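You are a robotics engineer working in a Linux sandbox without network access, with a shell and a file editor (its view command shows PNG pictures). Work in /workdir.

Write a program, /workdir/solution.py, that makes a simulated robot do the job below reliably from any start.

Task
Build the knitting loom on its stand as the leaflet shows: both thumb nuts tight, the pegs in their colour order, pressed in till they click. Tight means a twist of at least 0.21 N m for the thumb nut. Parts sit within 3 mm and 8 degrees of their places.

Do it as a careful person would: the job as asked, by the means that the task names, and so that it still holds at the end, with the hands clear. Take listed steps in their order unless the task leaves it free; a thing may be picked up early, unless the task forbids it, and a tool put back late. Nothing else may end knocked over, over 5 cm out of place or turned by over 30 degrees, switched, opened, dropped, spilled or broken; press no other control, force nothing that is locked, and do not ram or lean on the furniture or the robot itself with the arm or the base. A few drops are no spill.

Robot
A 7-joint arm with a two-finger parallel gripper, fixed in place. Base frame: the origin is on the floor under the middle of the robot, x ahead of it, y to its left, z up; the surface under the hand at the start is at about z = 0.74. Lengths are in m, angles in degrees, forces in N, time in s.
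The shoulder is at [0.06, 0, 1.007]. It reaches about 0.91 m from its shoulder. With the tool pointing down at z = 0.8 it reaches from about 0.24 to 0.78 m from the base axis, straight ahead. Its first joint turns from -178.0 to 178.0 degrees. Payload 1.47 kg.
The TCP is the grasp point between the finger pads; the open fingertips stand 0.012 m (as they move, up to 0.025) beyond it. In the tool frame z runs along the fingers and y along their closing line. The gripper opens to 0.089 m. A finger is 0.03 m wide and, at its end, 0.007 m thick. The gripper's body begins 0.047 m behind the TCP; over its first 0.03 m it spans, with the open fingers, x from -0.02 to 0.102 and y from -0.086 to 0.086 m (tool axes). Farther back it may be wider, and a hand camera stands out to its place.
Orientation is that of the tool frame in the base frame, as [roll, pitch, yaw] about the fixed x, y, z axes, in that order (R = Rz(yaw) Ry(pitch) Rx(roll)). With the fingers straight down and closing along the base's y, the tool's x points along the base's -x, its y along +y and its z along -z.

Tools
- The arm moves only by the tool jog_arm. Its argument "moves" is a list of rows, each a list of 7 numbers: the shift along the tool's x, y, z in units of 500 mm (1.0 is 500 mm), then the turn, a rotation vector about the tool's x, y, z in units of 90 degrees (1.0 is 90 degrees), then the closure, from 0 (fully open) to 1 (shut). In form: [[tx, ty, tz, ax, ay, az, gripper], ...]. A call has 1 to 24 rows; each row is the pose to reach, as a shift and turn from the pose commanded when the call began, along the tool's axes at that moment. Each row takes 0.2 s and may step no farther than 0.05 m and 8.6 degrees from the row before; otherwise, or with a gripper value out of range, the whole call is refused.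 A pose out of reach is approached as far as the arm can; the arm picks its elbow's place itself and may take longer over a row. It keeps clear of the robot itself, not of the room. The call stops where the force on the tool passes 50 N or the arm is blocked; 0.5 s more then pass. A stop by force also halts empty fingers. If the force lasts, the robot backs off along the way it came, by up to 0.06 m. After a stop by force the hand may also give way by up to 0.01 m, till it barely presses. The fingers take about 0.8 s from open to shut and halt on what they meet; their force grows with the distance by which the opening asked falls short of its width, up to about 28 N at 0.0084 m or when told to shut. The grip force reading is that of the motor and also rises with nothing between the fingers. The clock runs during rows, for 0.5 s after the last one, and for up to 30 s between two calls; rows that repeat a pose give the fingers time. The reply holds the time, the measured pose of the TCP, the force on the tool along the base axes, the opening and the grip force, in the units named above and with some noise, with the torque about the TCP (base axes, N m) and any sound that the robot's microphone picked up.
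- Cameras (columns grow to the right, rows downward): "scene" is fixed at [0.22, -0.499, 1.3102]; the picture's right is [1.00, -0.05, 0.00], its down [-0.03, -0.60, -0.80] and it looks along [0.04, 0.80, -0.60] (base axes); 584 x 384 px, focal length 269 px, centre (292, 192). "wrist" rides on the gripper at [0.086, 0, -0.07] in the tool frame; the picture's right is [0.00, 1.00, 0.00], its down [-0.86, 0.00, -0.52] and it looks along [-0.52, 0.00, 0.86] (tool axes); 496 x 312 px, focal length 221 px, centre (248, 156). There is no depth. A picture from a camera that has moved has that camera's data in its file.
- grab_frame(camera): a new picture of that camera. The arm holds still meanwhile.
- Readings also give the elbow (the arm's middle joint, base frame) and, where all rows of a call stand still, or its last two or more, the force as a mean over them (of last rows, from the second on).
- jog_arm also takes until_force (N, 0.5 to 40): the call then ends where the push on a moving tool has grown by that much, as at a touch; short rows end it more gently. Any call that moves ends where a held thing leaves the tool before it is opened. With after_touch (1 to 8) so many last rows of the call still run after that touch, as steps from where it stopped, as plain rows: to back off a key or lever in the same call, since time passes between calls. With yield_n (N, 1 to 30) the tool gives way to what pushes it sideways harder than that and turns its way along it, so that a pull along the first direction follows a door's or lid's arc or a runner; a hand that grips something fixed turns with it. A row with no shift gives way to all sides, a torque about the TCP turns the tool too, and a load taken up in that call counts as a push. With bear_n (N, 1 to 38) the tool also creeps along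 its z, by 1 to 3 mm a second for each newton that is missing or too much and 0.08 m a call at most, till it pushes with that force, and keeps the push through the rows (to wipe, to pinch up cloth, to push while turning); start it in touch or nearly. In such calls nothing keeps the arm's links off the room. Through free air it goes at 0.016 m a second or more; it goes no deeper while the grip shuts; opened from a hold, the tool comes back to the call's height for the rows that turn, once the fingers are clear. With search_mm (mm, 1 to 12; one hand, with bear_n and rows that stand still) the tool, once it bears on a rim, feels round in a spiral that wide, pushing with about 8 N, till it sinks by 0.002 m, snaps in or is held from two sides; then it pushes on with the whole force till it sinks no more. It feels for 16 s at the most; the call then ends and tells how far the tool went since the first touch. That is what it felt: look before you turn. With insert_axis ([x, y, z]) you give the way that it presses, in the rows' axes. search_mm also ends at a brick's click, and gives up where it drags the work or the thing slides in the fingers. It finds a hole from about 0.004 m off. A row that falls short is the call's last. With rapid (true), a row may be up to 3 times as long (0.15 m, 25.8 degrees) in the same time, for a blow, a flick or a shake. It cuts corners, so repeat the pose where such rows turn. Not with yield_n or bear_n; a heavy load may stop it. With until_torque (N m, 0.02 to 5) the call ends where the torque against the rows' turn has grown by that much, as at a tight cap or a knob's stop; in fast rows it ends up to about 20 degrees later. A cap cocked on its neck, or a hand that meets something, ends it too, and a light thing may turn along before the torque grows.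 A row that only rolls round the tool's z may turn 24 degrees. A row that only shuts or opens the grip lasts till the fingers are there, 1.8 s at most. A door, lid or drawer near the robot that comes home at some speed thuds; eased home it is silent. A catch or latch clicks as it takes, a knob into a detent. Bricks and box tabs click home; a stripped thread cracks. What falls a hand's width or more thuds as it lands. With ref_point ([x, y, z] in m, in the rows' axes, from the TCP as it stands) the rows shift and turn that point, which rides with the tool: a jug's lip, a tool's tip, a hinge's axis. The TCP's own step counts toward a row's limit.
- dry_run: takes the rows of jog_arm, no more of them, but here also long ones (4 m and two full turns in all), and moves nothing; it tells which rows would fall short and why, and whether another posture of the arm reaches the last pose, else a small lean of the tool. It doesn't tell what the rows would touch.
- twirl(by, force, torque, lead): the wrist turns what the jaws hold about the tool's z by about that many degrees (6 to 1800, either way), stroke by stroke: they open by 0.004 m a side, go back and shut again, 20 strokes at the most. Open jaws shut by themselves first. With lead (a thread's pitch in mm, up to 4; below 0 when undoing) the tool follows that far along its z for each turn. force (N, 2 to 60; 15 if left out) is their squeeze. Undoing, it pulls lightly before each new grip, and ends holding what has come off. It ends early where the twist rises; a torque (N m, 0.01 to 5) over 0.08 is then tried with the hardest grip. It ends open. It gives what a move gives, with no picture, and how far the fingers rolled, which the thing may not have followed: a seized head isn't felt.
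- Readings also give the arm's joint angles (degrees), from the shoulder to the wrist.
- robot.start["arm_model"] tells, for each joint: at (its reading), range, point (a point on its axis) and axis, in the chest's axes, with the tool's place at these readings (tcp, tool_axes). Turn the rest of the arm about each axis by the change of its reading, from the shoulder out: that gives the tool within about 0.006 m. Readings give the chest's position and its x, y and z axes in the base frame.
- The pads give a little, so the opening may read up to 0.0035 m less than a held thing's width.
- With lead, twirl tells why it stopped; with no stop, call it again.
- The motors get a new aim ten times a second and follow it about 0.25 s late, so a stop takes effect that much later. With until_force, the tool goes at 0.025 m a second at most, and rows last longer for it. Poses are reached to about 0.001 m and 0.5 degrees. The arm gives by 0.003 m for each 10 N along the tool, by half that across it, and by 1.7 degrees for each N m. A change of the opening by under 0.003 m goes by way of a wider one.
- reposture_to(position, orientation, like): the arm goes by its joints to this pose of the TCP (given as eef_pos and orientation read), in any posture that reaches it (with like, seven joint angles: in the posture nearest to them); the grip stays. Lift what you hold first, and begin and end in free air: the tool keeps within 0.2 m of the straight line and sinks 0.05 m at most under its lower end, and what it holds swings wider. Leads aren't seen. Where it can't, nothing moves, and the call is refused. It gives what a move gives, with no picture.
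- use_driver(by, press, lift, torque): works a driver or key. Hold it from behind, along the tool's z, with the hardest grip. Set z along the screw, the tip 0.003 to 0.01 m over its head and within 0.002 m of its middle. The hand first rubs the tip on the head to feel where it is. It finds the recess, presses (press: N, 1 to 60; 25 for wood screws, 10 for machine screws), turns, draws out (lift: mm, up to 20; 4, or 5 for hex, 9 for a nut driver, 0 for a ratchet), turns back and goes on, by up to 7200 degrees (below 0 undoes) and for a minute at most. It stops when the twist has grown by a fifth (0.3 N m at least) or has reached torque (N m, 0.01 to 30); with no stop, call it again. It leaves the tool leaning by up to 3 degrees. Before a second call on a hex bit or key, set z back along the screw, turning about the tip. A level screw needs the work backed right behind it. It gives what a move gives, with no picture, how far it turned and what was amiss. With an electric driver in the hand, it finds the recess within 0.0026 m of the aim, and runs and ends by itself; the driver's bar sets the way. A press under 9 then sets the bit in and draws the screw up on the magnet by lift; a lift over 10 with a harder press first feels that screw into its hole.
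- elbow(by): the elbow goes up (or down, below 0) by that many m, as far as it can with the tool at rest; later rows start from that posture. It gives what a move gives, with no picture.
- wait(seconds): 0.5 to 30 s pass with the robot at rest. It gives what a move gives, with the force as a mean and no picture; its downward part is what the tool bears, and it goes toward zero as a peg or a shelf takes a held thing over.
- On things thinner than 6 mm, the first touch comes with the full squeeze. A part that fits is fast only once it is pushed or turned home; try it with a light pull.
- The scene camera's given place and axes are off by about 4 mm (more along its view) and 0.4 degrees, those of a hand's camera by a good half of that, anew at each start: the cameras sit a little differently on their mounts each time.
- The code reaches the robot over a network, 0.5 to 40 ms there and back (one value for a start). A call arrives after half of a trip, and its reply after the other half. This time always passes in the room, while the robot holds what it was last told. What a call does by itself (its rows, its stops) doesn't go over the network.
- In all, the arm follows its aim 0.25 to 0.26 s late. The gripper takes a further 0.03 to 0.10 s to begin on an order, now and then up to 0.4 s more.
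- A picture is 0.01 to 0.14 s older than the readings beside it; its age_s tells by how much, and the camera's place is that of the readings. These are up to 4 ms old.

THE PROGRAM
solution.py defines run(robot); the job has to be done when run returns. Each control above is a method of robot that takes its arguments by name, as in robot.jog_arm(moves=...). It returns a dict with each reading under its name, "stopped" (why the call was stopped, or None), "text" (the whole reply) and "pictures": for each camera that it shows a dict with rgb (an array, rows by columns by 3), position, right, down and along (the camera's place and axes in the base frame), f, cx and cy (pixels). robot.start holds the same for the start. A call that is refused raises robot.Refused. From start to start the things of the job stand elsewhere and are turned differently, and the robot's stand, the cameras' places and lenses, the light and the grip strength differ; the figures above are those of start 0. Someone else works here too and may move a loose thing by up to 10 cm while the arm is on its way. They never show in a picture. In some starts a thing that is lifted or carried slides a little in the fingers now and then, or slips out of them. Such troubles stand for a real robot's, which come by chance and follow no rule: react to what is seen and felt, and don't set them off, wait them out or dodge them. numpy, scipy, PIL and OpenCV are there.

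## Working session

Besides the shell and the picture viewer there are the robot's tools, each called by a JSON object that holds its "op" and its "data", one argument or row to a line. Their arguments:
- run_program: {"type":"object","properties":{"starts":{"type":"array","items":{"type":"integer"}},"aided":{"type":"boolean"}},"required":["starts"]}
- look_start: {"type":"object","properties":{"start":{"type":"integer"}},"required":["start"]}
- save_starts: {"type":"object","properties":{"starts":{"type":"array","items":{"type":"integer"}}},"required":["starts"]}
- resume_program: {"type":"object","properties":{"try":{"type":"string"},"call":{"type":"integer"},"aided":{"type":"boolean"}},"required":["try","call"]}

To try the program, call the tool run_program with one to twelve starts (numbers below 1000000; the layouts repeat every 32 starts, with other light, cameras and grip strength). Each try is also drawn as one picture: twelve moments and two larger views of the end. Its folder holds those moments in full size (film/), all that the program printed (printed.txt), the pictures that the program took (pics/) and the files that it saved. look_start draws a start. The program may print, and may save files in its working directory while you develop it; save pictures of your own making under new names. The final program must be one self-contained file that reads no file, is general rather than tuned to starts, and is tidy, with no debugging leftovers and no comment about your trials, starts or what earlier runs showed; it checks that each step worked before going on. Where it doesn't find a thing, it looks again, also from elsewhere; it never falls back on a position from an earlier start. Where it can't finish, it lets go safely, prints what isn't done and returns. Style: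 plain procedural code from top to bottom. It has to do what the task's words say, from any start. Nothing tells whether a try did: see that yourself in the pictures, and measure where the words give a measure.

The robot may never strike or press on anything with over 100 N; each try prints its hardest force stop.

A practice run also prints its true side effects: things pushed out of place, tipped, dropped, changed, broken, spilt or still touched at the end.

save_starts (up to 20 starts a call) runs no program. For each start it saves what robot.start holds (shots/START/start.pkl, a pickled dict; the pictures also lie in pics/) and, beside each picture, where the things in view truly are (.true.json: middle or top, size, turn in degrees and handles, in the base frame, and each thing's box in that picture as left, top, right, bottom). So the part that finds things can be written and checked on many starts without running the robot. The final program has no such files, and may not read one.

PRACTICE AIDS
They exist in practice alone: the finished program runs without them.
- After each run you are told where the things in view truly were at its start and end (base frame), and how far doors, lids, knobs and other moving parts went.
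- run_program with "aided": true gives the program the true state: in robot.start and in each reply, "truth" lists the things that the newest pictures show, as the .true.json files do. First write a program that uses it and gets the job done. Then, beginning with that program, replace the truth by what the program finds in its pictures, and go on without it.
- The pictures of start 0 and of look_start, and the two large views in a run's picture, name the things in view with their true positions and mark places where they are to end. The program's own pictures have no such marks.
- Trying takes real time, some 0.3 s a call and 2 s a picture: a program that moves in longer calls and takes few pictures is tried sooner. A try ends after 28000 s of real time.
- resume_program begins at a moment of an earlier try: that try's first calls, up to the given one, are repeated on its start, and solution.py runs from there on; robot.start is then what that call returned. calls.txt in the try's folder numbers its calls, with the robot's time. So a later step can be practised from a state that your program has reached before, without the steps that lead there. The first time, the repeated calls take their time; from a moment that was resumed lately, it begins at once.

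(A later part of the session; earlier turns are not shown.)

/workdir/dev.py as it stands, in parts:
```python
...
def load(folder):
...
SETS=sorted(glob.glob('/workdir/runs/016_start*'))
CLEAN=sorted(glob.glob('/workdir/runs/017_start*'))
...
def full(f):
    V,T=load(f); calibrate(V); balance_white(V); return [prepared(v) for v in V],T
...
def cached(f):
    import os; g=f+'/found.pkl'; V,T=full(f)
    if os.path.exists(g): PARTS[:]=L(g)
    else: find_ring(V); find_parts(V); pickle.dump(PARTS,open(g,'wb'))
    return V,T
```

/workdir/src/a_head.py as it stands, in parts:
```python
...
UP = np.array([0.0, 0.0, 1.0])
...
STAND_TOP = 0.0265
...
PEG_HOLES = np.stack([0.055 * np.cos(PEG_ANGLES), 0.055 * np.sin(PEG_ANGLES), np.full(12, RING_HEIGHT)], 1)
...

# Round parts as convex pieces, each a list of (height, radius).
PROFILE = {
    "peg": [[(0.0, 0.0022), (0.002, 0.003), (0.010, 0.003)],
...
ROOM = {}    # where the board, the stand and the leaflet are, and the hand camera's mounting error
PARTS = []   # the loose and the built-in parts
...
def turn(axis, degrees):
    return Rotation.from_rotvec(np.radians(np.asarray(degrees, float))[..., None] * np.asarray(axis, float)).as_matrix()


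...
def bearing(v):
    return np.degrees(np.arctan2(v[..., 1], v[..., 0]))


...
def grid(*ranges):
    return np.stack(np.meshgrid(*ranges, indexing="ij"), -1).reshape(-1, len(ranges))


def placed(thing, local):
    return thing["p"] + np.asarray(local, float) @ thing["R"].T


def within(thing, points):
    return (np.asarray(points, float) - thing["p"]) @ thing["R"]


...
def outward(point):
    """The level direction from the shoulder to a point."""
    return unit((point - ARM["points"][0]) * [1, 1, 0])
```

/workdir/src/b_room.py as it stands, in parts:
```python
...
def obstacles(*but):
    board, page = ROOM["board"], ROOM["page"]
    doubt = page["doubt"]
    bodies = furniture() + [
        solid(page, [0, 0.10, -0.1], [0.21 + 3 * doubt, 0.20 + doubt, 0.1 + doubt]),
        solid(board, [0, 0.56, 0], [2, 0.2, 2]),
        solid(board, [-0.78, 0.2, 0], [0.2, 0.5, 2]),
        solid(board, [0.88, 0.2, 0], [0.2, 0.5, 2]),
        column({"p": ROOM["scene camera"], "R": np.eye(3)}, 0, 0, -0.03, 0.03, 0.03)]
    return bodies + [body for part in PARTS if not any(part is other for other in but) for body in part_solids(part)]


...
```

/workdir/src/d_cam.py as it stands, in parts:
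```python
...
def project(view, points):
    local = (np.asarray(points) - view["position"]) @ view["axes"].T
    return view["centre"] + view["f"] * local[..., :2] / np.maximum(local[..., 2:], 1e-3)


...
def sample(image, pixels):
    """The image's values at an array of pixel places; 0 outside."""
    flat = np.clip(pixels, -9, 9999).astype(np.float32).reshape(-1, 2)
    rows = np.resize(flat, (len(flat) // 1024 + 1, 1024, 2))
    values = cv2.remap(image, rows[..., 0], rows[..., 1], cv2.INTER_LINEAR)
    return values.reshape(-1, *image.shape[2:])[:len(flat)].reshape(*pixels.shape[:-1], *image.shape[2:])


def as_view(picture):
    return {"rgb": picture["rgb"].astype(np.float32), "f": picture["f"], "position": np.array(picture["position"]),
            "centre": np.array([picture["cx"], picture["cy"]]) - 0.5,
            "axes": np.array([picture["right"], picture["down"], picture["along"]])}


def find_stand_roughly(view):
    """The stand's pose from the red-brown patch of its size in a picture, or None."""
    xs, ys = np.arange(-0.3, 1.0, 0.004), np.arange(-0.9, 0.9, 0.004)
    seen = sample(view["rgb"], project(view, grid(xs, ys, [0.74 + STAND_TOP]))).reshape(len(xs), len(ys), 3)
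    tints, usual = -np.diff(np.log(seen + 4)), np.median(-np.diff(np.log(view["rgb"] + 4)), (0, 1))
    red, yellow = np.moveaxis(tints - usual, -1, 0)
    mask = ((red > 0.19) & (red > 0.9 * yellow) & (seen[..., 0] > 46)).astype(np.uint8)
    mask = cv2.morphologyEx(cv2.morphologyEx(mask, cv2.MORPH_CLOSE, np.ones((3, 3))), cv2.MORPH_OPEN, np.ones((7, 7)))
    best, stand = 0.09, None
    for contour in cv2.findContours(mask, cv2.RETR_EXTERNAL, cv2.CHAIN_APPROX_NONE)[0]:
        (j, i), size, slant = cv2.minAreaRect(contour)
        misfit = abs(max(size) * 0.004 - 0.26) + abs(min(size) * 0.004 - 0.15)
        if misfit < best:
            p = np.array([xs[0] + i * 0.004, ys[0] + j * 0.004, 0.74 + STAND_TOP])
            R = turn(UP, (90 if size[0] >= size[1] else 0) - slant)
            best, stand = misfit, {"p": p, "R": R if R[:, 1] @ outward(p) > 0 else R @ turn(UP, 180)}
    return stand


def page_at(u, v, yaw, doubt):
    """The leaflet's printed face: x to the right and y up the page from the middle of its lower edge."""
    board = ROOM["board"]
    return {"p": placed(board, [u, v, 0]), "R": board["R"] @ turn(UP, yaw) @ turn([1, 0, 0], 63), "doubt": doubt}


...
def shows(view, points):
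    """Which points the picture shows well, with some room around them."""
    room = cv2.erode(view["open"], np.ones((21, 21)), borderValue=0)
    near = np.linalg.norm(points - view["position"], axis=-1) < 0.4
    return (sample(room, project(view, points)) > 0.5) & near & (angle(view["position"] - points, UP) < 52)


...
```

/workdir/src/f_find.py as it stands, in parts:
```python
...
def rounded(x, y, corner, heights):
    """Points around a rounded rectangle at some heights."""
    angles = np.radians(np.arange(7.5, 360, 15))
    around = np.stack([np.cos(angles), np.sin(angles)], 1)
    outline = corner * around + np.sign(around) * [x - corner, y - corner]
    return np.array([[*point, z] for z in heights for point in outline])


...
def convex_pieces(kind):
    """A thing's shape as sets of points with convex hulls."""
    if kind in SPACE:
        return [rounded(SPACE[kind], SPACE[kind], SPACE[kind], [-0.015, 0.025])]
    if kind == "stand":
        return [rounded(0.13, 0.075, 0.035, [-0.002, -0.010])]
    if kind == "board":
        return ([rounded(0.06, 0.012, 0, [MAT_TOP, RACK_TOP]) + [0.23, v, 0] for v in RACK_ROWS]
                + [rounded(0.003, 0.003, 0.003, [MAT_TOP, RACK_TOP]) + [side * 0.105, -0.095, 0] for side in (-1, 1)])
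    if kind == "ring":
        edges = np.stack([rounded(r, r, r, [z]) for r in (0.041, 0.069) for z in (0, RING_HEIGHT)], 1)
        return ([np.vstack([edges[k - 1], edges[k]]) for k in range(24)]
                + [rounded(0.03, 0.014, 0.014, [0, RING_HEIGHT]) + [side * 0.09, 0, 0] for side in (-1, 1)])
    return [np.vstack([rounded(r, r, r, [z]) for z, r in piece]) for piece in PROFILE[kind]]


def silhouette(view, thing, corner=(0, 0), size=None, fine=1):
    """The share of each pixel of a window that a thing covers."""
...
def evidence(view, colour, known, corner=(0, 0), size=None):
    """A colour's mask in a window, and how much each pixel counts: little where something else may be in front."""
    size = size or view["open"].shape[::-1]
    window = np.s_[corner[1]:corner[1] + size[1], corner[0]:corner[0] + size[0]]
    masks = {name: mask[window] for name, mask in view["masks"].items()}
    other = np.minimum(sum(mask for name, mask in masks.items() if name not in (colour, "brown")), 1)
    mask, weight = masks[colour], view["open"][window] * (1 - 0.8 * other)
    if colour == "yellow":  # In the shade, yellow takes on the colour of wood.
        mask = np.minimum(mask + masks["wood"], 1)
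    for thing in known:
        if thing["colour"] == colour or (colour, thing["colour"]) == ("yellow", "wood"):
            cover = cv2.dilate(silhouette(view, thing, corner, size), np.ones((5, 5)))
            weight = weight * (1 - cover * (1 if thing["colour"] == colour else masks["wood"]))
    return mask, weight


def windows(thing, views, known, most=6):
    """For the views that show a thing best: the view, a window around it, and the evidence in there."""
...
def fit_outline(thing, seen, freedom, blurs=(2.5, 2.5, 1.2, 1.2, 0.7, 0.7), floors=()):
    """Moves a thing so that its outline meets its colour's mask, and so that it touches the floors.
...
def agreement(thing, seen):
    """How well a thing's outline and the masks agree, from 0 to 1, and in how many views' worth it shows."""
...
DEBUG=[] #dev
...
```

View /workdir/v/a.png

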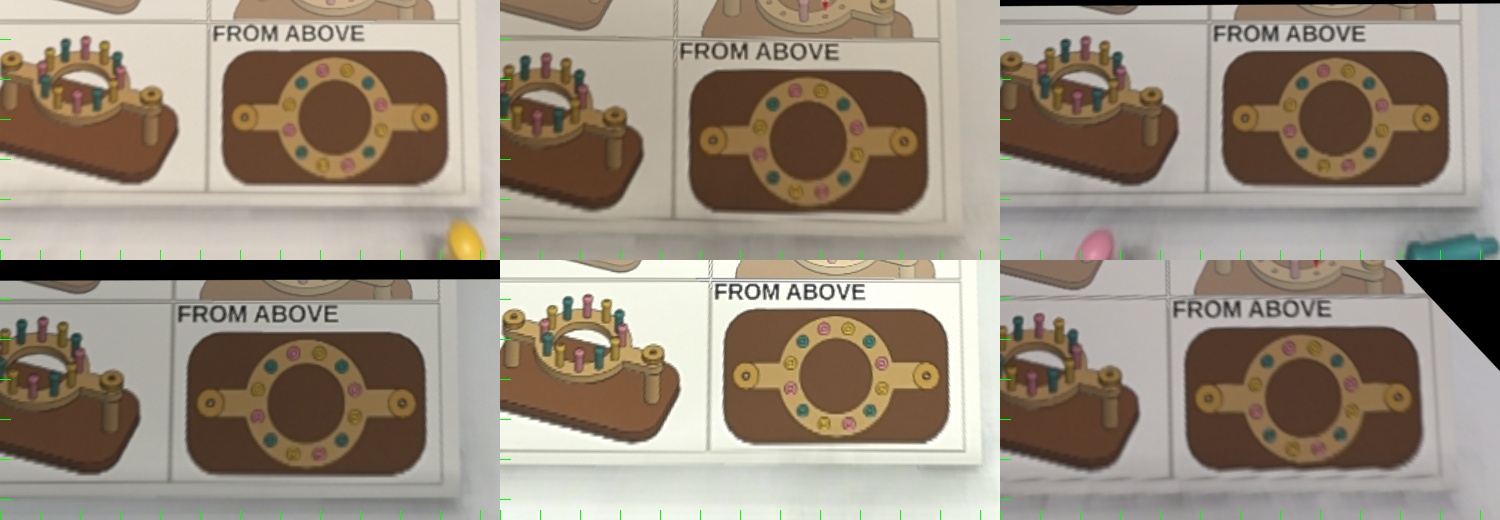

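```bash
cd /workdir && python3 - <<'E'
s=open('/workdir/src/f_find.py').read()
s=s.replace('''    if kind == "board":''','''    if kind == "panel":
        return [rounded(0.13, 0.075, 0.035, [0]) * PANEL_SCALE]
    if kind == "board":''')
s=s.replace('''    if colour == "yellow":  #''','''    if colour == "brown":
        weight = view["open"][window] * (1 - cv2.dilate(other, np.ones((3, 3))))
    if colour == "yellow":  #''')
s=s.replace('''        if thing["colour"] == colour or (colour, thing["colour"]) == ("yellow", "wood"):
            cover = cv2.dilate(silhouette(view, thing, corner, size), np.ones((5, 5)))
            weight = weight * (1 - cover * (1 if thing["colour"] == colour else masks["wood"]))
''','''        if colour in (thing["colour"], "brown"):
            weight = weight * (1 - cv2.dilate(silhouette(view, thing, corner, size), np.ones((5, 5))))
        elif (colour, thing["colour"]) == ("yellow", "wood"):
            weight = weight * (1 - cv2.dilate(silhouette(view, thing, corner, size), np.ones((5, 5))) * masks["wood"])
''')
s+='''def fit_stand(views):
    """Updates the stand's pose from its outline, and tells whether the views show it there."""
    stand = dict(ROOM["stand"], kind="stand", colour="brown")
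    for blurs in ((5, 5, 2.5), (1.2, 0.7, 0.7)):
        seen = windows(stand, views, PARTS, 4)
        stand = fit_outline(stand, seen, [0.02, 0.02, 1e-6, 1e-6, 1e-6, 0.2], blurs)
    match, shown = agreement(stand, seen)
    DEBUG.append((match, shown)) #dev
    if match > 0.88 and shown > 0.25:
        ROOM["stand"] = stand
    return match > 0.88 and shown > 0.25


def read_leaflet(views):
    """Finds the leaflet by its view from above, and reads each hole's colour there. Tells whether it could."""
    page = page_at(0, 0.183, 0, 0)
    shifts = grid(np.arange(-0.15, 0.22, 0.003), np.arange(-0.015, 0.016, 0.005), [0]) @ ROOM["board"]["R"].T
    rims = [placed(page, PANEL_AT + rounded(0.13 + more, 0.075 + more, 0.035 + more, [0]) * PANEL_SCALE)
            for more in (-0.008, 0.008)]
    inner, outer = (sum(sample(view["masks"]["brown"], project(view, rim + shifts[:, None])).mean(1) for view in views)
                    for rim in rims)
    panel = {"kind": "panel", "colour": "brown", "p": placed(page, PANEL_AT) + shifts[(inner - outer).argmax()], "R": page["R"]}
    views = [view for view in views if sample(view["open"], project(view, placed(panel, convex_pieces("panel")[0]))).min() > 0.5]
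    if not views:
        return False
    panel = fit_outline(panel, windows(panel, views, []), [0.02, 0.02, 0.002, 1e-6, 1e-6, 0.05])
    spots = placed(panel, PEG_HOLES * [PANEL_SCALE, PANEL_SCALE, 0])
    plan = np.full(12, "yellow")
    for colour in ("pink", "teal"):
        strength = np.mean([sample(cv2.blur(view["masks"][colour], (3, 3)), project(view, spots)) for view in views], 0)
        order = np.argsort(-strength)
        DEBUG.append(strength[order[3:5]]) #dev
        if strength[order[3]] < 2 * strength[order[4]] + 0.05:
            return False
        plan[order[:4]] = colour
    ROOM.update(plan=plan.tolist(), page={"p": placed(panel, -PANEL_AT), "R": panel["R"], "doubt": 0.003})
    return True


'''
open('/workdir/src/f_find.py','w').write(s)
s=open('/workdir/src/a_head.py').read()
s=s.replace('\n# Round parts','PANEL_AT = np.array([0.134, 0.049, 0.0])  # the leaflet\'s view from above, on its page\nPANEL_SCALE = 0.462\n\n# Round parts')
open('/workdir/src/a_head.py','w').write(s)
s=open('/workdir/src/b_room.py').read()
s=s.replace("0.21 + 3 * doubt","0.21 + 5 * doubt")
open('/workdir/src/b_room.py','w').write(s)
s=open('/workdir/src/d_cam.py').read()
a=s.index('    mask = ((red > 0.19)'); b=s.index('    return stand')
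s=s[:a]+'''    best, stand = 0.07, None
    for least in (0.10, 0.13, 0.16, 0.19, 0.23, 0.28):
        mask = ((red > least) & (red > 0.9 * yellow) & (seen[..., 0] > 46)).astype(np.uint8)
        mask = cv2.morphologyEx(cv2.morphologyEx(mask, cv2.MORPH_CLOSE, np.ones((3, 3))), cv2.MORPH_OPEN, np.ones((7, 7)))
        for contour in cv2.findContours(mask, cv2.RETR_EXTERNAL, cv2.CHAIN_APPROX_NONE)[0]:
            (j, i), size, slant = cv2.minAreaRect(contour)
            hollow = 1 - cv2.contourArea(contour) / (size[0] * size[1] + 1)
            misfit = abs(max(size) * 0.004 - 0.26) + abs(min(size) * 0.004 - 0.15) + 0.05 * hollow
            if misfit < best:
                p = np.array([xs[0] + i * 0.004, ys[0] + j * 0.004, 0.74 + STAND_TOP])
                R = turn(UP, (90 if size[0] >= size[1] else 0) - slant)
                best, stand = misfit, {"p": p, "R": R if R[:, 1] @ outward(p) > 0 else R @ turn(UP, 180)}
'''+s[b:]
open('/workdir/src/d_cam.py','w').write(s)
E
cat > t13.py <<'E'
exec(open('dev.py').read())
for f in CLEAN+SETS[:6]:
    V,T=cached(f) if f in CLEAN else full(f); b=ROOM['board']; lf=[t for t in T if 'leaflet' in t['name']]
    DEBUG.clear(); t=time.time(); ok=read_leaflet(V); pg=ROOM['page']
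    print(f[-2:],ok,''.join(c[0] for c in ROOM.get('plan',[])),np.round(DEBUG,2).ravel(),within(b,pg['p']).round(3),(bearing(pg['R'][:,0])-bearing(b['R'][:,0])).round(1),lf and ((within(b,lf[0]['centre'])[:2]-[0,.0965]).round(3),round(lf[0]['yaw']-bearing(b['R'][:,0]))),round(time.time()-t,1))
    if f in CLEAN:
        ROOM['stand']={'p':placed(b,[0,.05,STAND_TOP]),'R':b['R']}; DEBUG.clear(); t=time.time(); fit_stand(V); s0=ROOM['stand']; st=[t for t in T if 'stand' in t['name']]
        print('   stand',np.round(DEBUG,2),within(b,s0['p']),st and (s0['p']-st[0]['centre'])[:2].round(4),(bearing(s0['R'][:,0])-bearing(b['R'][:,0])).round(2),round(time.time()-t,1),end=' ')
        for v in V:
            ROOM['stand']=s0; DEBUG.clear()
            if shows(v,s0['p'][None])[0] or np.linalg.norm(within(s0,v['position'])[:2])<.14:
                fit_stand([v]); s=ROOM['stand']; print(within(s0,v['position'])[:2].round(2),(within(s0,s['p'])[:2]*1000).round(1),(bearing(s['R'][:,0])-bearing(s0['R'][:,0])).round(1),np.round(DEBUG[0],2),end=';')
        print()
bad=[]
for f in glob.glob('runs/*/pics/000_scene.json')+glob.glob('shots/*/pics/000_scene.json'):
    j=json.load(open(f)); j['rgb']=cv2.imread(f[:-4]+'png')[...,::-1]
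    if 'cx' not in j: print(j.keys()); break
    if find_stand_roughly(as_view(j)) is None: bad.append(f)
print(bad)
E
python3 t13.py
```

```text
45 True ptyptyptypty [0.72 0.   0.5  0.  ] [ 0.001  0.196 -0.001] -0.6 [] 0.2
   stand [[0.97 3.  ]] [0.0017 0.0504 0.0265] [] 0.31 0.5 [ 0.06 -0.17] [-0.5 -0.1] -0.1 [0.98 0.94];[ 0.13 -0.05] [0. 0.] 0.0 [0.92 0.01];[0.11 0.06] [-0.4  0.7] 0.1 [0.99 0.59];[-0.12  0.02] [-0.4  0.6] 0.4 [0.91 0.31];[-0.04 -0.07] [ 0.5 -0.5] 0.2 [0.98 0.92];
57 True ptyptyptypty [0.51 0.   0.3  0.  ] [ 0.011  0.188 -0.   ] 0.2 (array([0.013, 0.185]), 1) 0.2
   stand [[0.98 3.14]] [0.0018 0.0506 0.0265] [0.0008 0.0017] 0.13 0.4 [-0.1  -0.16] [ 0.2 -0.6] -0.5 [0.98 0.86];[ 0.06 -0.16] [ 0.4 -0.1] 0.3 [0.98 0.73];[ 0.13 -0.04] [0. 0.] 0.0 [0.94 0.01];[0.11 0.07] [-0.5  0.3] 0.2 [0.99 0.55];[-0.12  0.03] [-0.5 -0. ] 0.6 [0.92 0.31];[-0.04 -0.2 ] [-0.3 -0.2] -0.1 [0.97 1.  ];
58 True ptyptyptypty [0.78 0.   0.52 0.  ] [ 0.001  0.196 -0.   ] -0.5 [] 0.2
   stand [[0.97 3.3 ]] [0.0021 0.0501 0.0265] [-0.0004 -0.0018] -0.15 0.4 [ 0.07 -0.18] [-0.3 -0.1] -0.5 [0.98 0.72];[0.12 0.05] [-1.   0.4] 0.2 [0.99 0.69];[-0.11  0.01] [-0.2  0.6] 0.6 [0.93 0.36];[-0.07 -0.05] [0.2 0.3] 0.2 [0.98 0.97];
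59 True ptyptyptypty [0.76 0.   0.52 0.  ] [-0.044  0.183 -0.   ] -0.9 (array([-0.042,  0.181]), 0) 0.1
   stand [[0.97 2.62]] [0.0014 0.0508 0.0265] [-0.0018  0.0006] 0.13 0.3 [ 0.04 -0.18] [ 0.6 -2.3] 0.2 [0.99 0.85];[ 0.12 -0.06] [0. 0.] 0.0 [0.95 0.01];[0.1  0.05] [-1.5  0.3] 0.3 [0.97 0.66];[-0.13  0.01] [-0.5  0.3] 0.5 [0.91 0.3 ];[-0.03 -0.1 ] [-0.3  0.7] 0.2 [0.99 0.72];
61 True ptyptyptypty [0.67 0.   0.58 0.  ] [0.002 0.195 0.   ] -0.6 [] 0.1
   stand [[0.98 3.49]] [0.0031 0.0501 0.0265] [] 0.09 0.5 [ 0.09 -0.16] [-0.4 -0.8] -0.9 [0.98 0.64];[0.14 0.07] [-5.6  0.1] 0.1 [0.99 0.6 ];[-0.09  0.03] [-0.6 -0.3] -0.0 [0.97 0.88];[-0.19  0.04] [ 0.4 -0.3] 0.1 [0.97 1.  ];[-0.19  0.01] [0.7 0.4] 0.0 [0.98 1.  ];
32 True ptyptyptypty [0.71 0.   0.61 0.  ] [0.002 0.196 0.   ] -0.5 [] 0.3
33 True ptyptyptypty [0.46 0.   0.29 0.  ] [0.1   0.18  0.001] -2.4 (array([0.104, 0.18 ]), -3) 0.3
34 True ptyptyptypty [0.82 0.   0.5  0.  ] [0.001 0.196 0.   ] -0.4 (array([0.003, 0.195]), 0) 0.2
35 True ptyptyptypty [0.68 0.   0.46 0.  ] [0.072 0.184 0.   ] 1.0 [] 0.3
36 True ptyptyptypty [0.61 0.   0.34 0.  ] [-0.032  0.19   0.   ] -2.6 (array([-0.027,  0.187]), -2) 0.2
37 True ptyptyptypty [0.64 0.   0.46 0.  ] [0.002 0.182 0.   ] -0.1 (array([0.003, 0.181]), 0) 0.2
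[]
```

```bash
cd /workdir && ls && wc -l src/*.py && cat src/a_head.py src/b_room.py
```

```text
dev.py
dir.txt
fake.py
geo.py
k_arm.py
k_find0.py
k_see.py
k_t.py
lib0.py
mont.py
pics
runs
shots
solution.py
src
start0
t1.py
t10.py
t11.py
t12.py
t13.py
t2.py
t3.py
t4.py
t5.py
t6.py
t7.py
t8.py
t9.py
tab.py
tab2.py
tmp
v
  106 src/a_head.py
  122 src/b_room.py
  157 src/c_arm.py
  126 src/d_cam.py
   86 src/e_cal.py
  340 src/f_find.py
   10 src/z_hand.py
   26 src/z_survey.py
  973 total
"""Builds the knitting loom: sleeves, ring, thumb nuts, then the pegs in the leaflet's colour order.

Lengths are in m and angles in degrees. The board frame lies on the table under the middle of the
mat, with u toward the peg racks and v toward the leaflet. A part has a place "p" (the middle of its
lower end as built in) and axes "R" (the third runs from that end to its top).
"""
import functools
import itertools

import cv2
import numpy as np
from scipy import ndimage
from scipy.optimize import least_squares
from scipy.spatial.transform import Rotation

UP = np.array([0.0, 0.0, 1.0])
FULL_OPENING = 0.0888
PAD_HALF = 0.015
CAMERA_AT = np.array([0.086, 0.0, -0.07])
CAMERA_AXES = np.array([[0.0, 1.0, 0.0], [-0.85564, 0.0, -0.51758], [-0.51758, 0.0, 0.85564]])

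# The kit. Heights on the board count from the table, those of the loom from the stand's top.
MAT_TOP = 0.009
RACK_TOP = 0.022
STAND_TOP = 0.0265
RACK_ROWS = -0.075 + 0.056 * np.arange(4)
RACK_HOLES = np.array([[0.182 + 0.048 * i, v, RACK_TOP] for v in RACK_ROWS for i in range(3)])
ROD_OFFSET = 0.105
ROD_LENGTH = 0.0875
RING_HEIGHT = 0.014
PEG_ANGLES = np.radians(15 + 30 * np.arange(12))
PEG_HOLES = np.stack([0.055 * np.cos(PEG_ANGLES), 0.055 * np.sin(PEG_ANGLES), np.full(12, RING_HEIGHT)], 1)
PIN_DEPTH = 0.010
COLOURS = ("pink", "teal", "yellow")
PANEL_AT = np.array([0.134, 0.049, 0.0])  # the leaflet's view from above, on its page
PANEL_SCALE = 0.462

# Round parts as convex pieces, each a list of (height, radius).
PROFILE = {
    "peg": [[(0.0, 0.0022), (0.002, 0.003), (0.010, 0.003)],
            [(0.010, 0.0055), (0.036, 0.0055)],
            [(0.036, 0.0055), (0.041, 0.007), (0.0445, 0.0055), (0.047, 0.002)]],
    "sleeve": [[(0.0, 0.010), (0.055, 0.010)]],
    "nut": [[(0.0, 0.0075), (0.005, 0.0075)], [(0.005, 0.014), (0.014, 0.014)]],
    "rod": [[(0.0, 0.004), (ROD_LENGTH, 0.004)]],
}
LENGTH = {kind: pieces[-1][-1][0] for kind, pieces in PROFILE.items()}
SPACE = {"space": 0.035, "ring space": 0.12}

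ARM = {}     # the arm's model
NOW = {}     # the latest readings, the commanded pose and what is held
ROOM = {}    # where the board, the stand and the leaflet are, and the hand camera's mounting error
PARTS = []   # the loose and the built-in parts


class Trouble(Exception):
    """A step did not work out."""


# ---------------------------------------------------------------- geometry

def unit(v):
    v = np.asarray(v, float)
    return v / np.maximum(np.linalg.norm(v, axis=-1, keepdims=True), 1e-12)


def turn(axis, degrees):
    return Rotation.from_rotvec(np.radians(np.asarray(degrees, float))[..., None] * np.asarray(axis, float)).as_matrix()


def angle(a, b):
    return np.degrees(np.arccos(np.clip((unit(a) * unit(b)).sum(-1), -1, 1)))


def bearing(v):
    return np.degrees(np.arctan2(v[..., 1], v[..., 0]))


def axes_along(axis):
    """Axes whose third is the given one and whose second is level."""
    z = unit(axis)
    y = unit(np.cross(UP, z) + [0, 1e-9, 0])
    return np.stack([np.cross(y, z), y, z], -1)


def grid(*ranges):
    return np.stack(np.meshgrid(*ranges, indexing="ij"), -1).reshape(-1, len(ranges))


def placed(thing, local):
    return thing["p"] + np.asarray(local, float) @ thing["R"].T


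def within(thing, points):
    return (np.asarray(points, float) - thing["p"]) @ thing["R"]


def middle(part):
    return placed(part, [0, 0, LENGTH.get(part["kind"], RING_HEIGHT) / 2])


def outward(point):
    """The level direction from the shoulder to a point."""
    return unit((point - ARM["points"][0]) * [1, 1, 0])


# ---------------------------------------------------------------- what the arm may run into

def solid(thing, centre, half, corner=0.0, bore=0.0, floor=False):
    """A box in a thing's axes, with rounded upright edges and maybe a bore. Fingers may all but touch a floor."""
    return {"p": placed(thing, centre), "R": thing["R"], "half": np.array(half, float),
            "corner": corner, "bore": bore, "floor": floor}


def column(thing, x, y, low, high, radius, bore=0.0):
    return solid(thing, [x, y, (low + high) / 2], [radius, radius, (high - low) / 2], radius, bore)


def distance(body, points):
    local = np.abs(within(body, points))
    x, y = (local[..., :2] - body["half"][:2] + body["corner"]).T
    flat = np.hypot(np.maximum(x, 0), np.maximum(y, 0)) + np.minimum(np.maximum(x, y), 0) - body["corner"]
    if body["bore"]:
        flat = np.maximum(flat, body["bore"] - np.hypot(local[..., 0], local[..., 1]).T)
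    tall = local[..., 2].T - body["half"][2]
    return (np.hypot(np.maximum(flat, 0), np.maximum(tall, 0)) + np.minimum(np.maximum(flat, tall), 0)).T


def part_solids(part):
    if part["kind"] == "ring":
        h = RING_HEIGHT / 2
        return [column(part, 0, 0, 0, RING_HEIGHT, 0.069, 0.040)] + [
            solid(part, [side * 0.09, 0, h], [0.030, 0.014, h], 0.013) for side in (-1, 1)]
    return [column(part, 0, 0, piece[0][0], piece[-1][0], max(r for _, r in piece)) for piece in PROFILE[part["kind"]]]


def furniture():
    """Table, mat, racks, pins and stand."""
    board, stand = ROOM["board"], ROOM["stand"]
    h = (STAND_TOP - MAT_TOP) / 2
    return ([solid(board, [0, 0.2, -0.4], [0.8, 0.4, 0.4], floor=True),
             solid(board, [0.002, 0, 0], [0.31, 0.14, MAT_TOP], floor=True),
             solid(board, [0.002, 0, 0], [0.31, 0.14, MAT_TOP - 0.005]),
             solid(stand, [0, 0, -h], [0.13, 0.075, h], 0.035, floor=True),
             solid(stand, [0, 0, -h - 0.005], [0.13, 0.075, h], 0.035)]
            + [solid(board, [0.23, v, 0], [0.06, 0.012, RACK_TOP]) for v in RACK_ROWS]
            + [column(board, side * 0.105, -0.095, 0, RACK_TOP, 0.003) for side in (-1, 1)]
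            + [column(stand, side * ROD_OFFSET, 0, 0, ROD_LENGTH, 0.004) for side in (-1, 1)])


def obstacles(*but):
    board, page = ROOM["board"], ROOM["page"]
    doubt = page["doubt"]
    bodies = furniture() + [
        solid(page, [0, 0.10, -0.1], [0.21 + 5 * doubt, 0.20 + doubt, 0.1 + doubt]),
        solid(board, [0, 0.56, 0], [2, 0.2, 2]),
        solid(board, [-0.78, 0.2, 0], [0.2, 0.5, 2]),
        solid(board, [0.88, 0.2, 0], [0.2, 0.5, 2]),
        column({"p": ROOM["scene camera"], "R": np.eye(3)}, 0, 0, -0.03, 0.03, 0.03)]
    return bodies + [body for part in PARTS if not any(part is other for other in but) for body in part_solids(part)]


def reach_of_tips(opening):
    """How far the fingertips stand beyond the TCP."""
    return np.sqrt(0.055 ** 2 - (0.035465 - (FULL_OPENING - opening) / 2) ** 2) - 0.030039


def balls(points, radius):
    return np.hstack([np.asarray(points, float), np.full((len(points), 1), radius)])


@functools.lru_cache(64)
def hand(opening):
    """Balls (x, y, z, radius) in the tool's axes that cover fingers, gripper, camera and last link."""
    across = np.linspace(-PAD_HALF, PAD_HALF, 7)
    finger = np.vstack([
        balls(grid(across, [0, 0.0072], [0]), 0),
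        balls(grid([-PAD_HALF, PAD_HALF], [0, 0.0072], -0.005 * np.arange(1, 7)), 0),
        balls(grid(np.linspace(-0.0118, 0.0118, 5), [0.0037], -0.004 - 0.006 * np.arange(6)), 0.0037),
        balls(grid([-0.009, 0, 0.009], [0.008], [-0.045]), 0.009),
        balls(grid([-0.005, 0.005], [0.008, 0.024], [-0.061]), 0.013)])
    finger[:, 1:3] += [opening / 2, reach_of_tips(opening)]
    link = (finger[-1, 1:3] + [0.035, -0.0895]) / 2
    finger = np.vstack([finger, [0, *link, 0.018]])
    return np.vstack([
        finger, finger * [1, -1, 1, 1],
        balls(grid([0], [-0.026, 0, 0.026], [-0.068]), 0.024),
        balls(grid([0], [-0.022, 0.022], [-0.095, -0.125]), 0.040),
        balls(grid([-0.042], [-0.007, 0.007], [-0.098, -0.118]), 0.020),
        balls([[0.0925, 0, -0.081]], 0.023),
        balls(np.linspace([0.042, 0, -0.120], [0.075, 0, -0.094], 3), 0.012),
        balls(grid([0], [0], [-0.16, -0.195, -0.23, -0.26]), 0.054)])


def part_balls(part):
    """Balls in a part's own axes that cover it."""
    if part["kind"] == "ring":
        arms = grid([-0.105, -0.08, 0.08, 0.105], [-0.007, 0.007], [0])
        return balls(np.vstack([PEG_HOLES * [0.9, 0.9, 0], PEG_HOLES * [1.1, 1.1, 0], arms]) + [0, 0, 0.007], 0.009)
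    if part["kind"] == "nut":
        return balls([[0, 0, 0.007]], 0.015)
    radius = max(r for _, r in PROFILE[part["kind"]][-1])
    return balls(grid([0], [0], np.linspace(radius / 2, LENGTH[part["kind"]] - radius / 2, 6)), radius)


def spread(shape, p, R):
    """The balls of a shape at each of several poses."""
    centres = p[:, None] + shape[:, :3] @ R.transpose(0, 2, 1)
    return np.concatenate([centres, np.broadcast_to(shape[:, 3:], (*centres.shape[:2], 1))], 2)


def clearance(shapes, bodies, enough=0.02):
    """For each row of balls, the least gap to any of the bodies."""
    flat = shapes.reshape(-1, 4)
    low, high = ((flat[:, :3] + side * (flat[:, 3:] + enough)).T.astype(np.float32, order="C") for side in (-1, 1))
    gaps = np.full(len(flat), enough)
    for body in bodies:
        extent = np.abs(body["R"]) @ body["half"]
        least, most = (body["p"] - extent).tolist(), (body["p"] + extent).tolist()
        near = np.flatnonzero((low[0] < most[0]) & (high[0] > least[0]) & (low[1] < most[1]) & (high[1] > least[1])
                              & (low[2] < most[2]) & (high[2] > least[2]))
        gap = distance(body, flat[near, :3]) - flat[near, 3]
        if body["floor"]:
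            gap[(gap > 0.0005) & (flat[near, 3] < 0.005)] = enough
        gaps[near] = np.minimum(gaps[near], gap)
    return gaps.reshape(shapes.shape[:2]).min(1)
```

```bash
cd /workdir && cat src/c_arm.py src/d_cam.py
```

```text
# ---------------------------------------------------------------- the arm

def learn_arm(start):
    model, chest = start["arm_model"], np.array(start["chest position"])
    limits = np.array(model["range"]) + [6, -6]
    limits[3, 0], limits[5] = 22, [-70, 145]
    ARM.update(at=np.array(model["at"]), limits=limits, points=model["point"] + chest, axes=unit(model["axis"]),
               tcp=model["tcp"] + chest, frame=np.array(model["tool_axes"]).T)


def forward(q):
    """The tool's places and axes, and the joints' points and axes, for rows of joint angles."""
    R, shift = np.tile(np.eye(3), (len(q), 1, 1)), np.zeros((len(q), 3))
    points, axes = [], []
    for j, (axis, point) in enumerate(zip(ARM["axes"], ARM["points"])):
        points.append(R @ point + shift)
        axes.append(R @ axis)
        R = R @ turn(axis, q[:, j] - ARM["at"][j])
        shift = points[-1] - R @ point
    return R @ ARM["tcp"] + shift, R @ ARM["frame"], np.stack(points, 1), np.stack(axes, 1)


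def solve(p, R, q, steps=30):
    """Joint angles near q for rows of tool poses, the upper arm little twisted, and whether they get there."""
    low, high = ARM["limits"].T
    for step in range(steps + 1):
        at, axes_at, points, axes = forward(q)
        spin = Rotation.from_matrix(R @ axes_at.transpose(0, 2, 1)).as_rotvec()
        error = np.hstack([p - at, 0.3 * spin])
        if step == steps:
            return q, (np.linalg.norm(error, axis=1) < 0.001) & (np.abs(q[:, 6]) < high[6])
        jacobian = np.concatenate([np.cross(axes, at[:, None] - points), 0.3 * axes], 2)
        pull = np.radians(q) * [0, 0, -0.12, 0, 0, 0, 0] * (step < steps - 8)
        rest = error - np.einsum("nji,nj->ni", jacobian, pull)
        damped = jacobian.transpose(0, 2, 1) @ jacobian + 4e-4 * np.eye(6)
        change = pull + (jacobian @ np.linalg.solve(damped, rest[..., None]))[..., 0]
        q = q + np.degrees(change * np.minimum(1, 0.4 / (np.abs(change).max(1, keepdims=True) + 1e-9)))
        q = np.hstack([np.clip(q[:, :6], low[:6], high[:6]), (q[:, 6:] + 180) % 360 - 180])


def posture(p, R):
    q = np.tile([0.0, 20, 0, 90, 0, 70, 0], (len(p), 1))
    q[:, 0] = bearing(p - 0.25 * R[:, :, 2] - ARM["points"][0])
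    between = forward(q)[1].transpose(0, 2, 1) @ R
    q[:, 6] = np.degrees(np.arctan2(between[:, 1, 0] - between[:, 0, 1], between[:, 0, 0] + between[:, 1, 1]))
    return solve(p, R, q)


def awkwardness(q):
    """Grows for a twisted wrist and for a folded or stretched elbow."""
    return (0.5 * np.abs(q[:, 4]) + 0.3 * np.abs(q[:, 6])
            + 3 * np.maximum(q[:, 3] - 145, 0) + 3 * np.maximum(45 - q[:, 3], 0))


def arm_clearance(q, shape, bodies):
    """The least gap of the hand's shape and of the forearm, to the bodies and to the robot's own trunk."""
    p, R, points, _ = forward(q)
    share = np.linspace(0, 1, 5)[:, None]
    links = np.concatenate([points[:, 3, None] * share + points[:, 4, None] * (1 - share),
                            (points[:, 4] + p - 0.247 * R[:, :, 2])[:, None] / 2], 1)
    links = np.concatenate([links, np.full((*links.shape[:2], 1), 0.07)], 2)
    shapes = np.concatenate([spread(shape, p, R), links], 1)
    shoulder = {"p": ARM["points"][0], "R": np.eye(3)}
    trunk = [column(shoulder, 0, 0, -1.0, -0.25, 0.22), column(shoulder, 0, 0, -0.3, 0.06, 0.12)]
    return np.minimum(clearance(shapes, bodies), clearance(shapes[:, :-5], trunk))


def carried():
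    """The hand as it is now, with what it holds."""
    shape, held = hand(round(NOW["opening"], 3)), NOW["held"]
    if held is None:
        return shape
    return np.vstack([shape, spread(part_balls(held["part"]), held["p"][None], held["R"][None])[0]])


def route(goal):
    """Postures between here and the goal such that straight joint moves through them touch nothing."""
    shape, bodies = carried(), obstacles(NOW["held"] and NOW["held"]["part"])
    ends = np.array([NOW["q"], goal])
    needed = min(0.016, arm_clearance(ends, shape, bodies).min() - 0.002)
    anchors = np.vstack([ends, ends.mean(0)])
    p, R = forward(anchors)[:2]
    ways = [[]]
    for rise, back in ((0.04, 0), (0.08, 0.02), (0.13, 0.06), (0.05, 0.12), (0.2, 0.15), (0.1, 0.2), (0.28, 0.25)):
        aims = p + rise * UP - back * outward(p)
        aims[2, 2] = max(aims[2, 2], aims[:2, 2].max())
        first, last, between = solve(aims, R, anchors, 12)[0]
        first[6], last[6], between[6] = anchors[:, 6]
        ways += [[between], [first], [last], [first, last], [first, between, last]]
    for way in ways:
        stops = [ends[0], *way, goal]
        path = np.vstack([np.linspace(a, b, 3 + int(np.abs((b - a) * [2, 2, 2, 2, 1, 1, 0.5]).max() / 3))
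                          for a, b in zip(stops, stops[1:])])
        if arm_clearance(path, shape, bodies).min() >= needed:
            return [stop for a, b in zip(stops, stops[1:]) for stop in legs(a, b)]
    raise Trouble("there is no free way for the arm")


def legs(a, b):
    """Halves a joint move until the tool keeps near a straight line."""
    path = forward(np.linspace(a, b, 9))[0]
    astray = np.linalg.norm(path - np.linspace(path[0], path[-1], 9), axis=1).max()
    if astray < 0.13 and path[:, 2].min() > path[[0, -1], 2].min() - 0.03:
        return [b]
    return legs(a, (a + b) / 2) + legs((a + b) / 2, b)


def note(reply, aim=None):
    """Keeps a reply's readings. Without an aim, the arm is commanded to where it is."""
    NOW.update(reply=reply, p=np.array(reply["eef_pos"]), q=np.array(reply["joint angles"]),
               R=Rotation.from_euler("xyz", reply["orientation"], degrees=True).as_matrix(),
               opening=reply["gripper_width"])
    NOW["aim"], NOW["aim axes"] = aim or (NOW["p"], NOW["R"])
    return reply


def travel(robot, q, p=None, R=None):
    """Goes by the joints to a posture, ending exactly at the pose if one is given."""
    stops = route(q)
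    poses = list(zip(*forward(np.array(stops))[:2]))
    if p is not None:
        poses[-1] = p, R
    for stop, (place, axes) in zip(stops, poses):
        try:
            reply = robot.reposture_to(position=place.tolist(), like=stop.tolist(),
                                       orientation=Rotation.from_matrix(axes).as_euler("xyz", degrees=True).tolist())
        except robot.Refused as refusal:
            raise Trouble(f"the arm refused a move ({refusal})")
        note(reply, None if reply["stopped"] else (place, axes))
        if np.linalg.norm(NOW["p"] - place) > 0.01:
            raise Trouble("the arm was stopped on its way")


def move(robot, p, R=None, opening=None, step=0.04, rest=0, **options):
    """Moves the tool on a straight line, and tells whether it got there unhindered."""
    if opening is not None:
        NOW["grip"] = float(np.clip(1 - opening / FULL_OPENING, 0, 1))
    start, axes = NOW["aim"], NOW["aim axes"]
    R = axes if R is None else R
    shift, spin = (p - start) @ axes, Rotation.from_matrix(axes.T @ R).as_rotvec(degrees=True)
    count = int(max(1, np.ceil(np.linalg.norm(shift) / step), np.ceil(np.linalg.norm(spin) / 8)))
    if count + rest > 24:
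        halfway = axes @ Rotation.from_rotvec(spin / 2, degrees=True).as_matrix()
        return (move(robot, (start + p) / 2, halfway, None, step, 0, **options)
                and move(robot, p, R, None, step, rest, **options))
    shares = np.minimum(np.arange(1, count + rest + 1) / count, 1)
    rows = [[*(share * shift / 0.5).tolist(), *(share * spin / 90).tolist(), NOW["grip"]] for share in shares]
    reply = robot.jog_arm(moves=rows, **options)
    free = not reply["stopped"] and "out of reach" not in reply["text"]
    note(reply, (np.array(p, float), R) if free else None)
    return free


def set_opening(robot, opening):
    move(robot, NOW["aim"], opening=opening, rest=1)


# ---------------------------------------------------------------- pictures

def project(view, points):
    local = (np.asarray(points) - view["position"]) @ view["axes"].T
    return view["centre"] + view["f"] * local[..., :2] / np.maximum(local[..., 2:], 1e-3)


def rays(view, pixels):
    flat = (np.asarray(pixels, float) - view["centre"]) / view["f"]
    return unit(flat @ view["axes"][:2] + view["axes"][2])


def on_plane(view, pixels, point, normal=UP):
    ways = rays(view, pixels)
    return view["position"] + ways * ((point - view["position"]) @ normal / (ways @ normal))[..., None]


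def sample(image, pixels):
    """The image's values at an array of pixel places; 0 outside."""
    flat = np.clip(pixels, -9, 9999).astype(np.float32).reshape(-1, 2)
    rows = np.resize(flat, (len(flat) // 1024 + 1, 1024, 2))
    values = cv2.remap(image, rows[..., 0], rows[..., 1], cv2.INTER_LINEAR)
    return values.reshape(-1, *image.shape[2:])[:len(flat)].reshape(*pixels.shape[:-1], *image.shape[2:])


def as_view(picture):
    return {"rgb": picture["rgb"].astype(np.float32), "f": picture["f"], "position": np.array(picture["position"]),
            "centre": np.array([picture["cx"], picture["cy"]]) - 0.5,
            "axes": np.array([picture["right"], picture["down"], picture["along"]])}


def find_stand_roughly(view):
    """The stand's pose from the red-brown patch of its size in a picture, or None."""
    xs, ys = np.arange(-0.3, 1.0, 0.004), np.arange(-0.9, 0.9, 0.004)
    seen = sample(view["rgb"], project(view, grid(xs, ys, [0.74 + STAND_TOP]))).reshape(len(xs), len(ys), 3)
    tints, usual = -np.diff(np.log(seen + 4)), np.median(-np.diff(np.log(view["rgb"] + 4)), (0, 1))
    red, yellow = np.moveaxis(tints - usual, -1, 0)
    best, stand = 0.07, None
    for least in (0.10, 0.13, 0.16, 0.19, 0.23, 0.28):
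        mask = ((red > least) & (red > 0.9 * yellow) & (seen[..., 0] > 46)).astype(np.uint8)
        mask = cv2.morphologyEx(cv2.morphologyEx(mask, cv2.MORPH_CLOSE, np.ones((3, 3))), cv2.MORPH_OPEN, np.ones((7, 7)))
        for contour in cv2.findContours(mask, cv2.RETR_EXTERNAL, cv2.CHAIN_APPROX_NONE)[0]:
            (j, i), size, slant = cv2.minAreaRect(contour)
            hollow = 1 - cv2.contourArea(contour) / (size[0] * size[1] + 1)
            misfit = abs(max(size) * 0.004 - 0.26) + abs(min(size) * 0.004 - 0.15) + 0.05 * hollow
            if misfit < best:
                p = np.array([xs[0] + i * 0.004, ys[0] + j * 0.004, 0.74 + STAND_TOP])
                R = turn(UP, (90 if size[0] >= size[1] else 0) - slant)
                best, stand = misfit, {"p": p, "R": R if R[:, 1] @ outward(p) > 0 else R @ turn(UP, 180)}
    return stand


def page_at(u, v, yaw, doubt):
    """The leaflet's printed face: x to the right and y up the page from the middle of its lower edge."""
    board = ROOM["board"]
    return {"p": placed(board, [u, v, 0]), "R": board["R"] @ turn(UP, yaw) @ turn([1, 0, 0], 63), "doubt": doubt}


def aim_camera(robot, target, offset, side=None):
    """Brings the hand camera to target + offset, or nearer the robot if it must, facing the target.

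    The picture's top points about along side, or wherever the arm has least to travel."""
    shape, bodies = carried(), obstacles(NOW["held"] and NOW["held"]["part"])
    for back, rise in ((0, 0), (0.03, 0.02), (0.07, 0.03), (0.12, 0.04), (0.18, 0.06), (0.26, 0.08)):
        eye = target + offset - back * outward(target) + rise * UP
        R = axes_along(target - eye) @ turn(UP, np.arange(0, 360, 15)) @ CAMERA_AXES
        p = eye - R @ CAMERA_AT
        q, fine = posture(p, R)
        fine &= arm_clearance(q, shape, bodies) > 0.018
        cost = np.abs(q - NOW["q"]).max(1) + awkwardness(q)
        if side is not None:
            cost += 5 * angle(-R @ CAMERA_AXES[1], side)
        for k in sorted(np.flatnonzero(fine), key=lambda k: cost[k])[:3]:
            try:
                return travel(robot, q[k], p[k], R[k])
            except Trouble:
                continue
    raise Trouble("the camera can't be brought to a view")


def shadow(view, shape):
    """The pixels that a row of balls covers."""
    mask = np.zeros(view["rgb"].shape[:2], np.uint8)
    depth = (shape[:, :3] - view["position"]) @ view["axes"][2]
    for pixel, radius, far in zip(project(view, shape[:, :3]), shape[:, 3], depth):
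        if far > radius + 0.01:
            size = view["f"] * (radius + 0.002) / np.sqrt(far ** 2 - radius ** 2)
            cv2.circle(mask, np.round(pixel).astype(int).tolist(), int(size + 2), 1, -1)
    return mask


def take_picture(robot):
    """A picture of the hand camera; "open" is 1 where the hand doesn't hide the room."""
    note(robot.wait(seconds=0.5), (NOW["aim"], NOW["aim axes"]))
    view = as_view(robot.grab_frame(camera="wrist")["pictures"]["wrist"])
    view["open"] = 1 - shadow(view, spread(carried(), NOW["p"][None], NOW["R"][None])[0]).astype(np.float32)
    return view


def shows(view, points):
    """Which points the picture shows well, with some room around them."""
    room = cv2.erode(view["open"], np.ones((21, 21)), borderValue=0)
    near = np.linalg.norm(points - view["position"], axis=-1) < 0.4
    return (sample(room, project(view, points)) > 0.5) & near & (angle(view["position"] - points, UP) < 52)


def cover(robot, views, points, most):
    """Takes more pictures until two show each of the points."""
    counts = sum(shows(view, points).astype(int) for view in views) + np.zeros(len(points), int)
    for _ in range(most):
        wanting = points[counts < 2]
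        if len(wanting) == 0:
            break
        close = np.linalg.norm(wanting[:, None] - wanting, axis=2) < 0.11
        group = close[close.sum(1).argmax()]
        target = wanting[group].mean(0)
        others = [view["position"] for view in views if shows(view, target[None])[0]] or [target + outward(target)]
        try:
            aim_camera(robot, target, 0.24 * UP + 0.04 * unit((target - others[-1]) * [1, 1, 0]))
        except Trouble:
            counts[np.flatnonzero(counts < 2)[group]] = 2
            continue
        views.append(take_picture(robot))
        counts += shows(views[-1], points)
```

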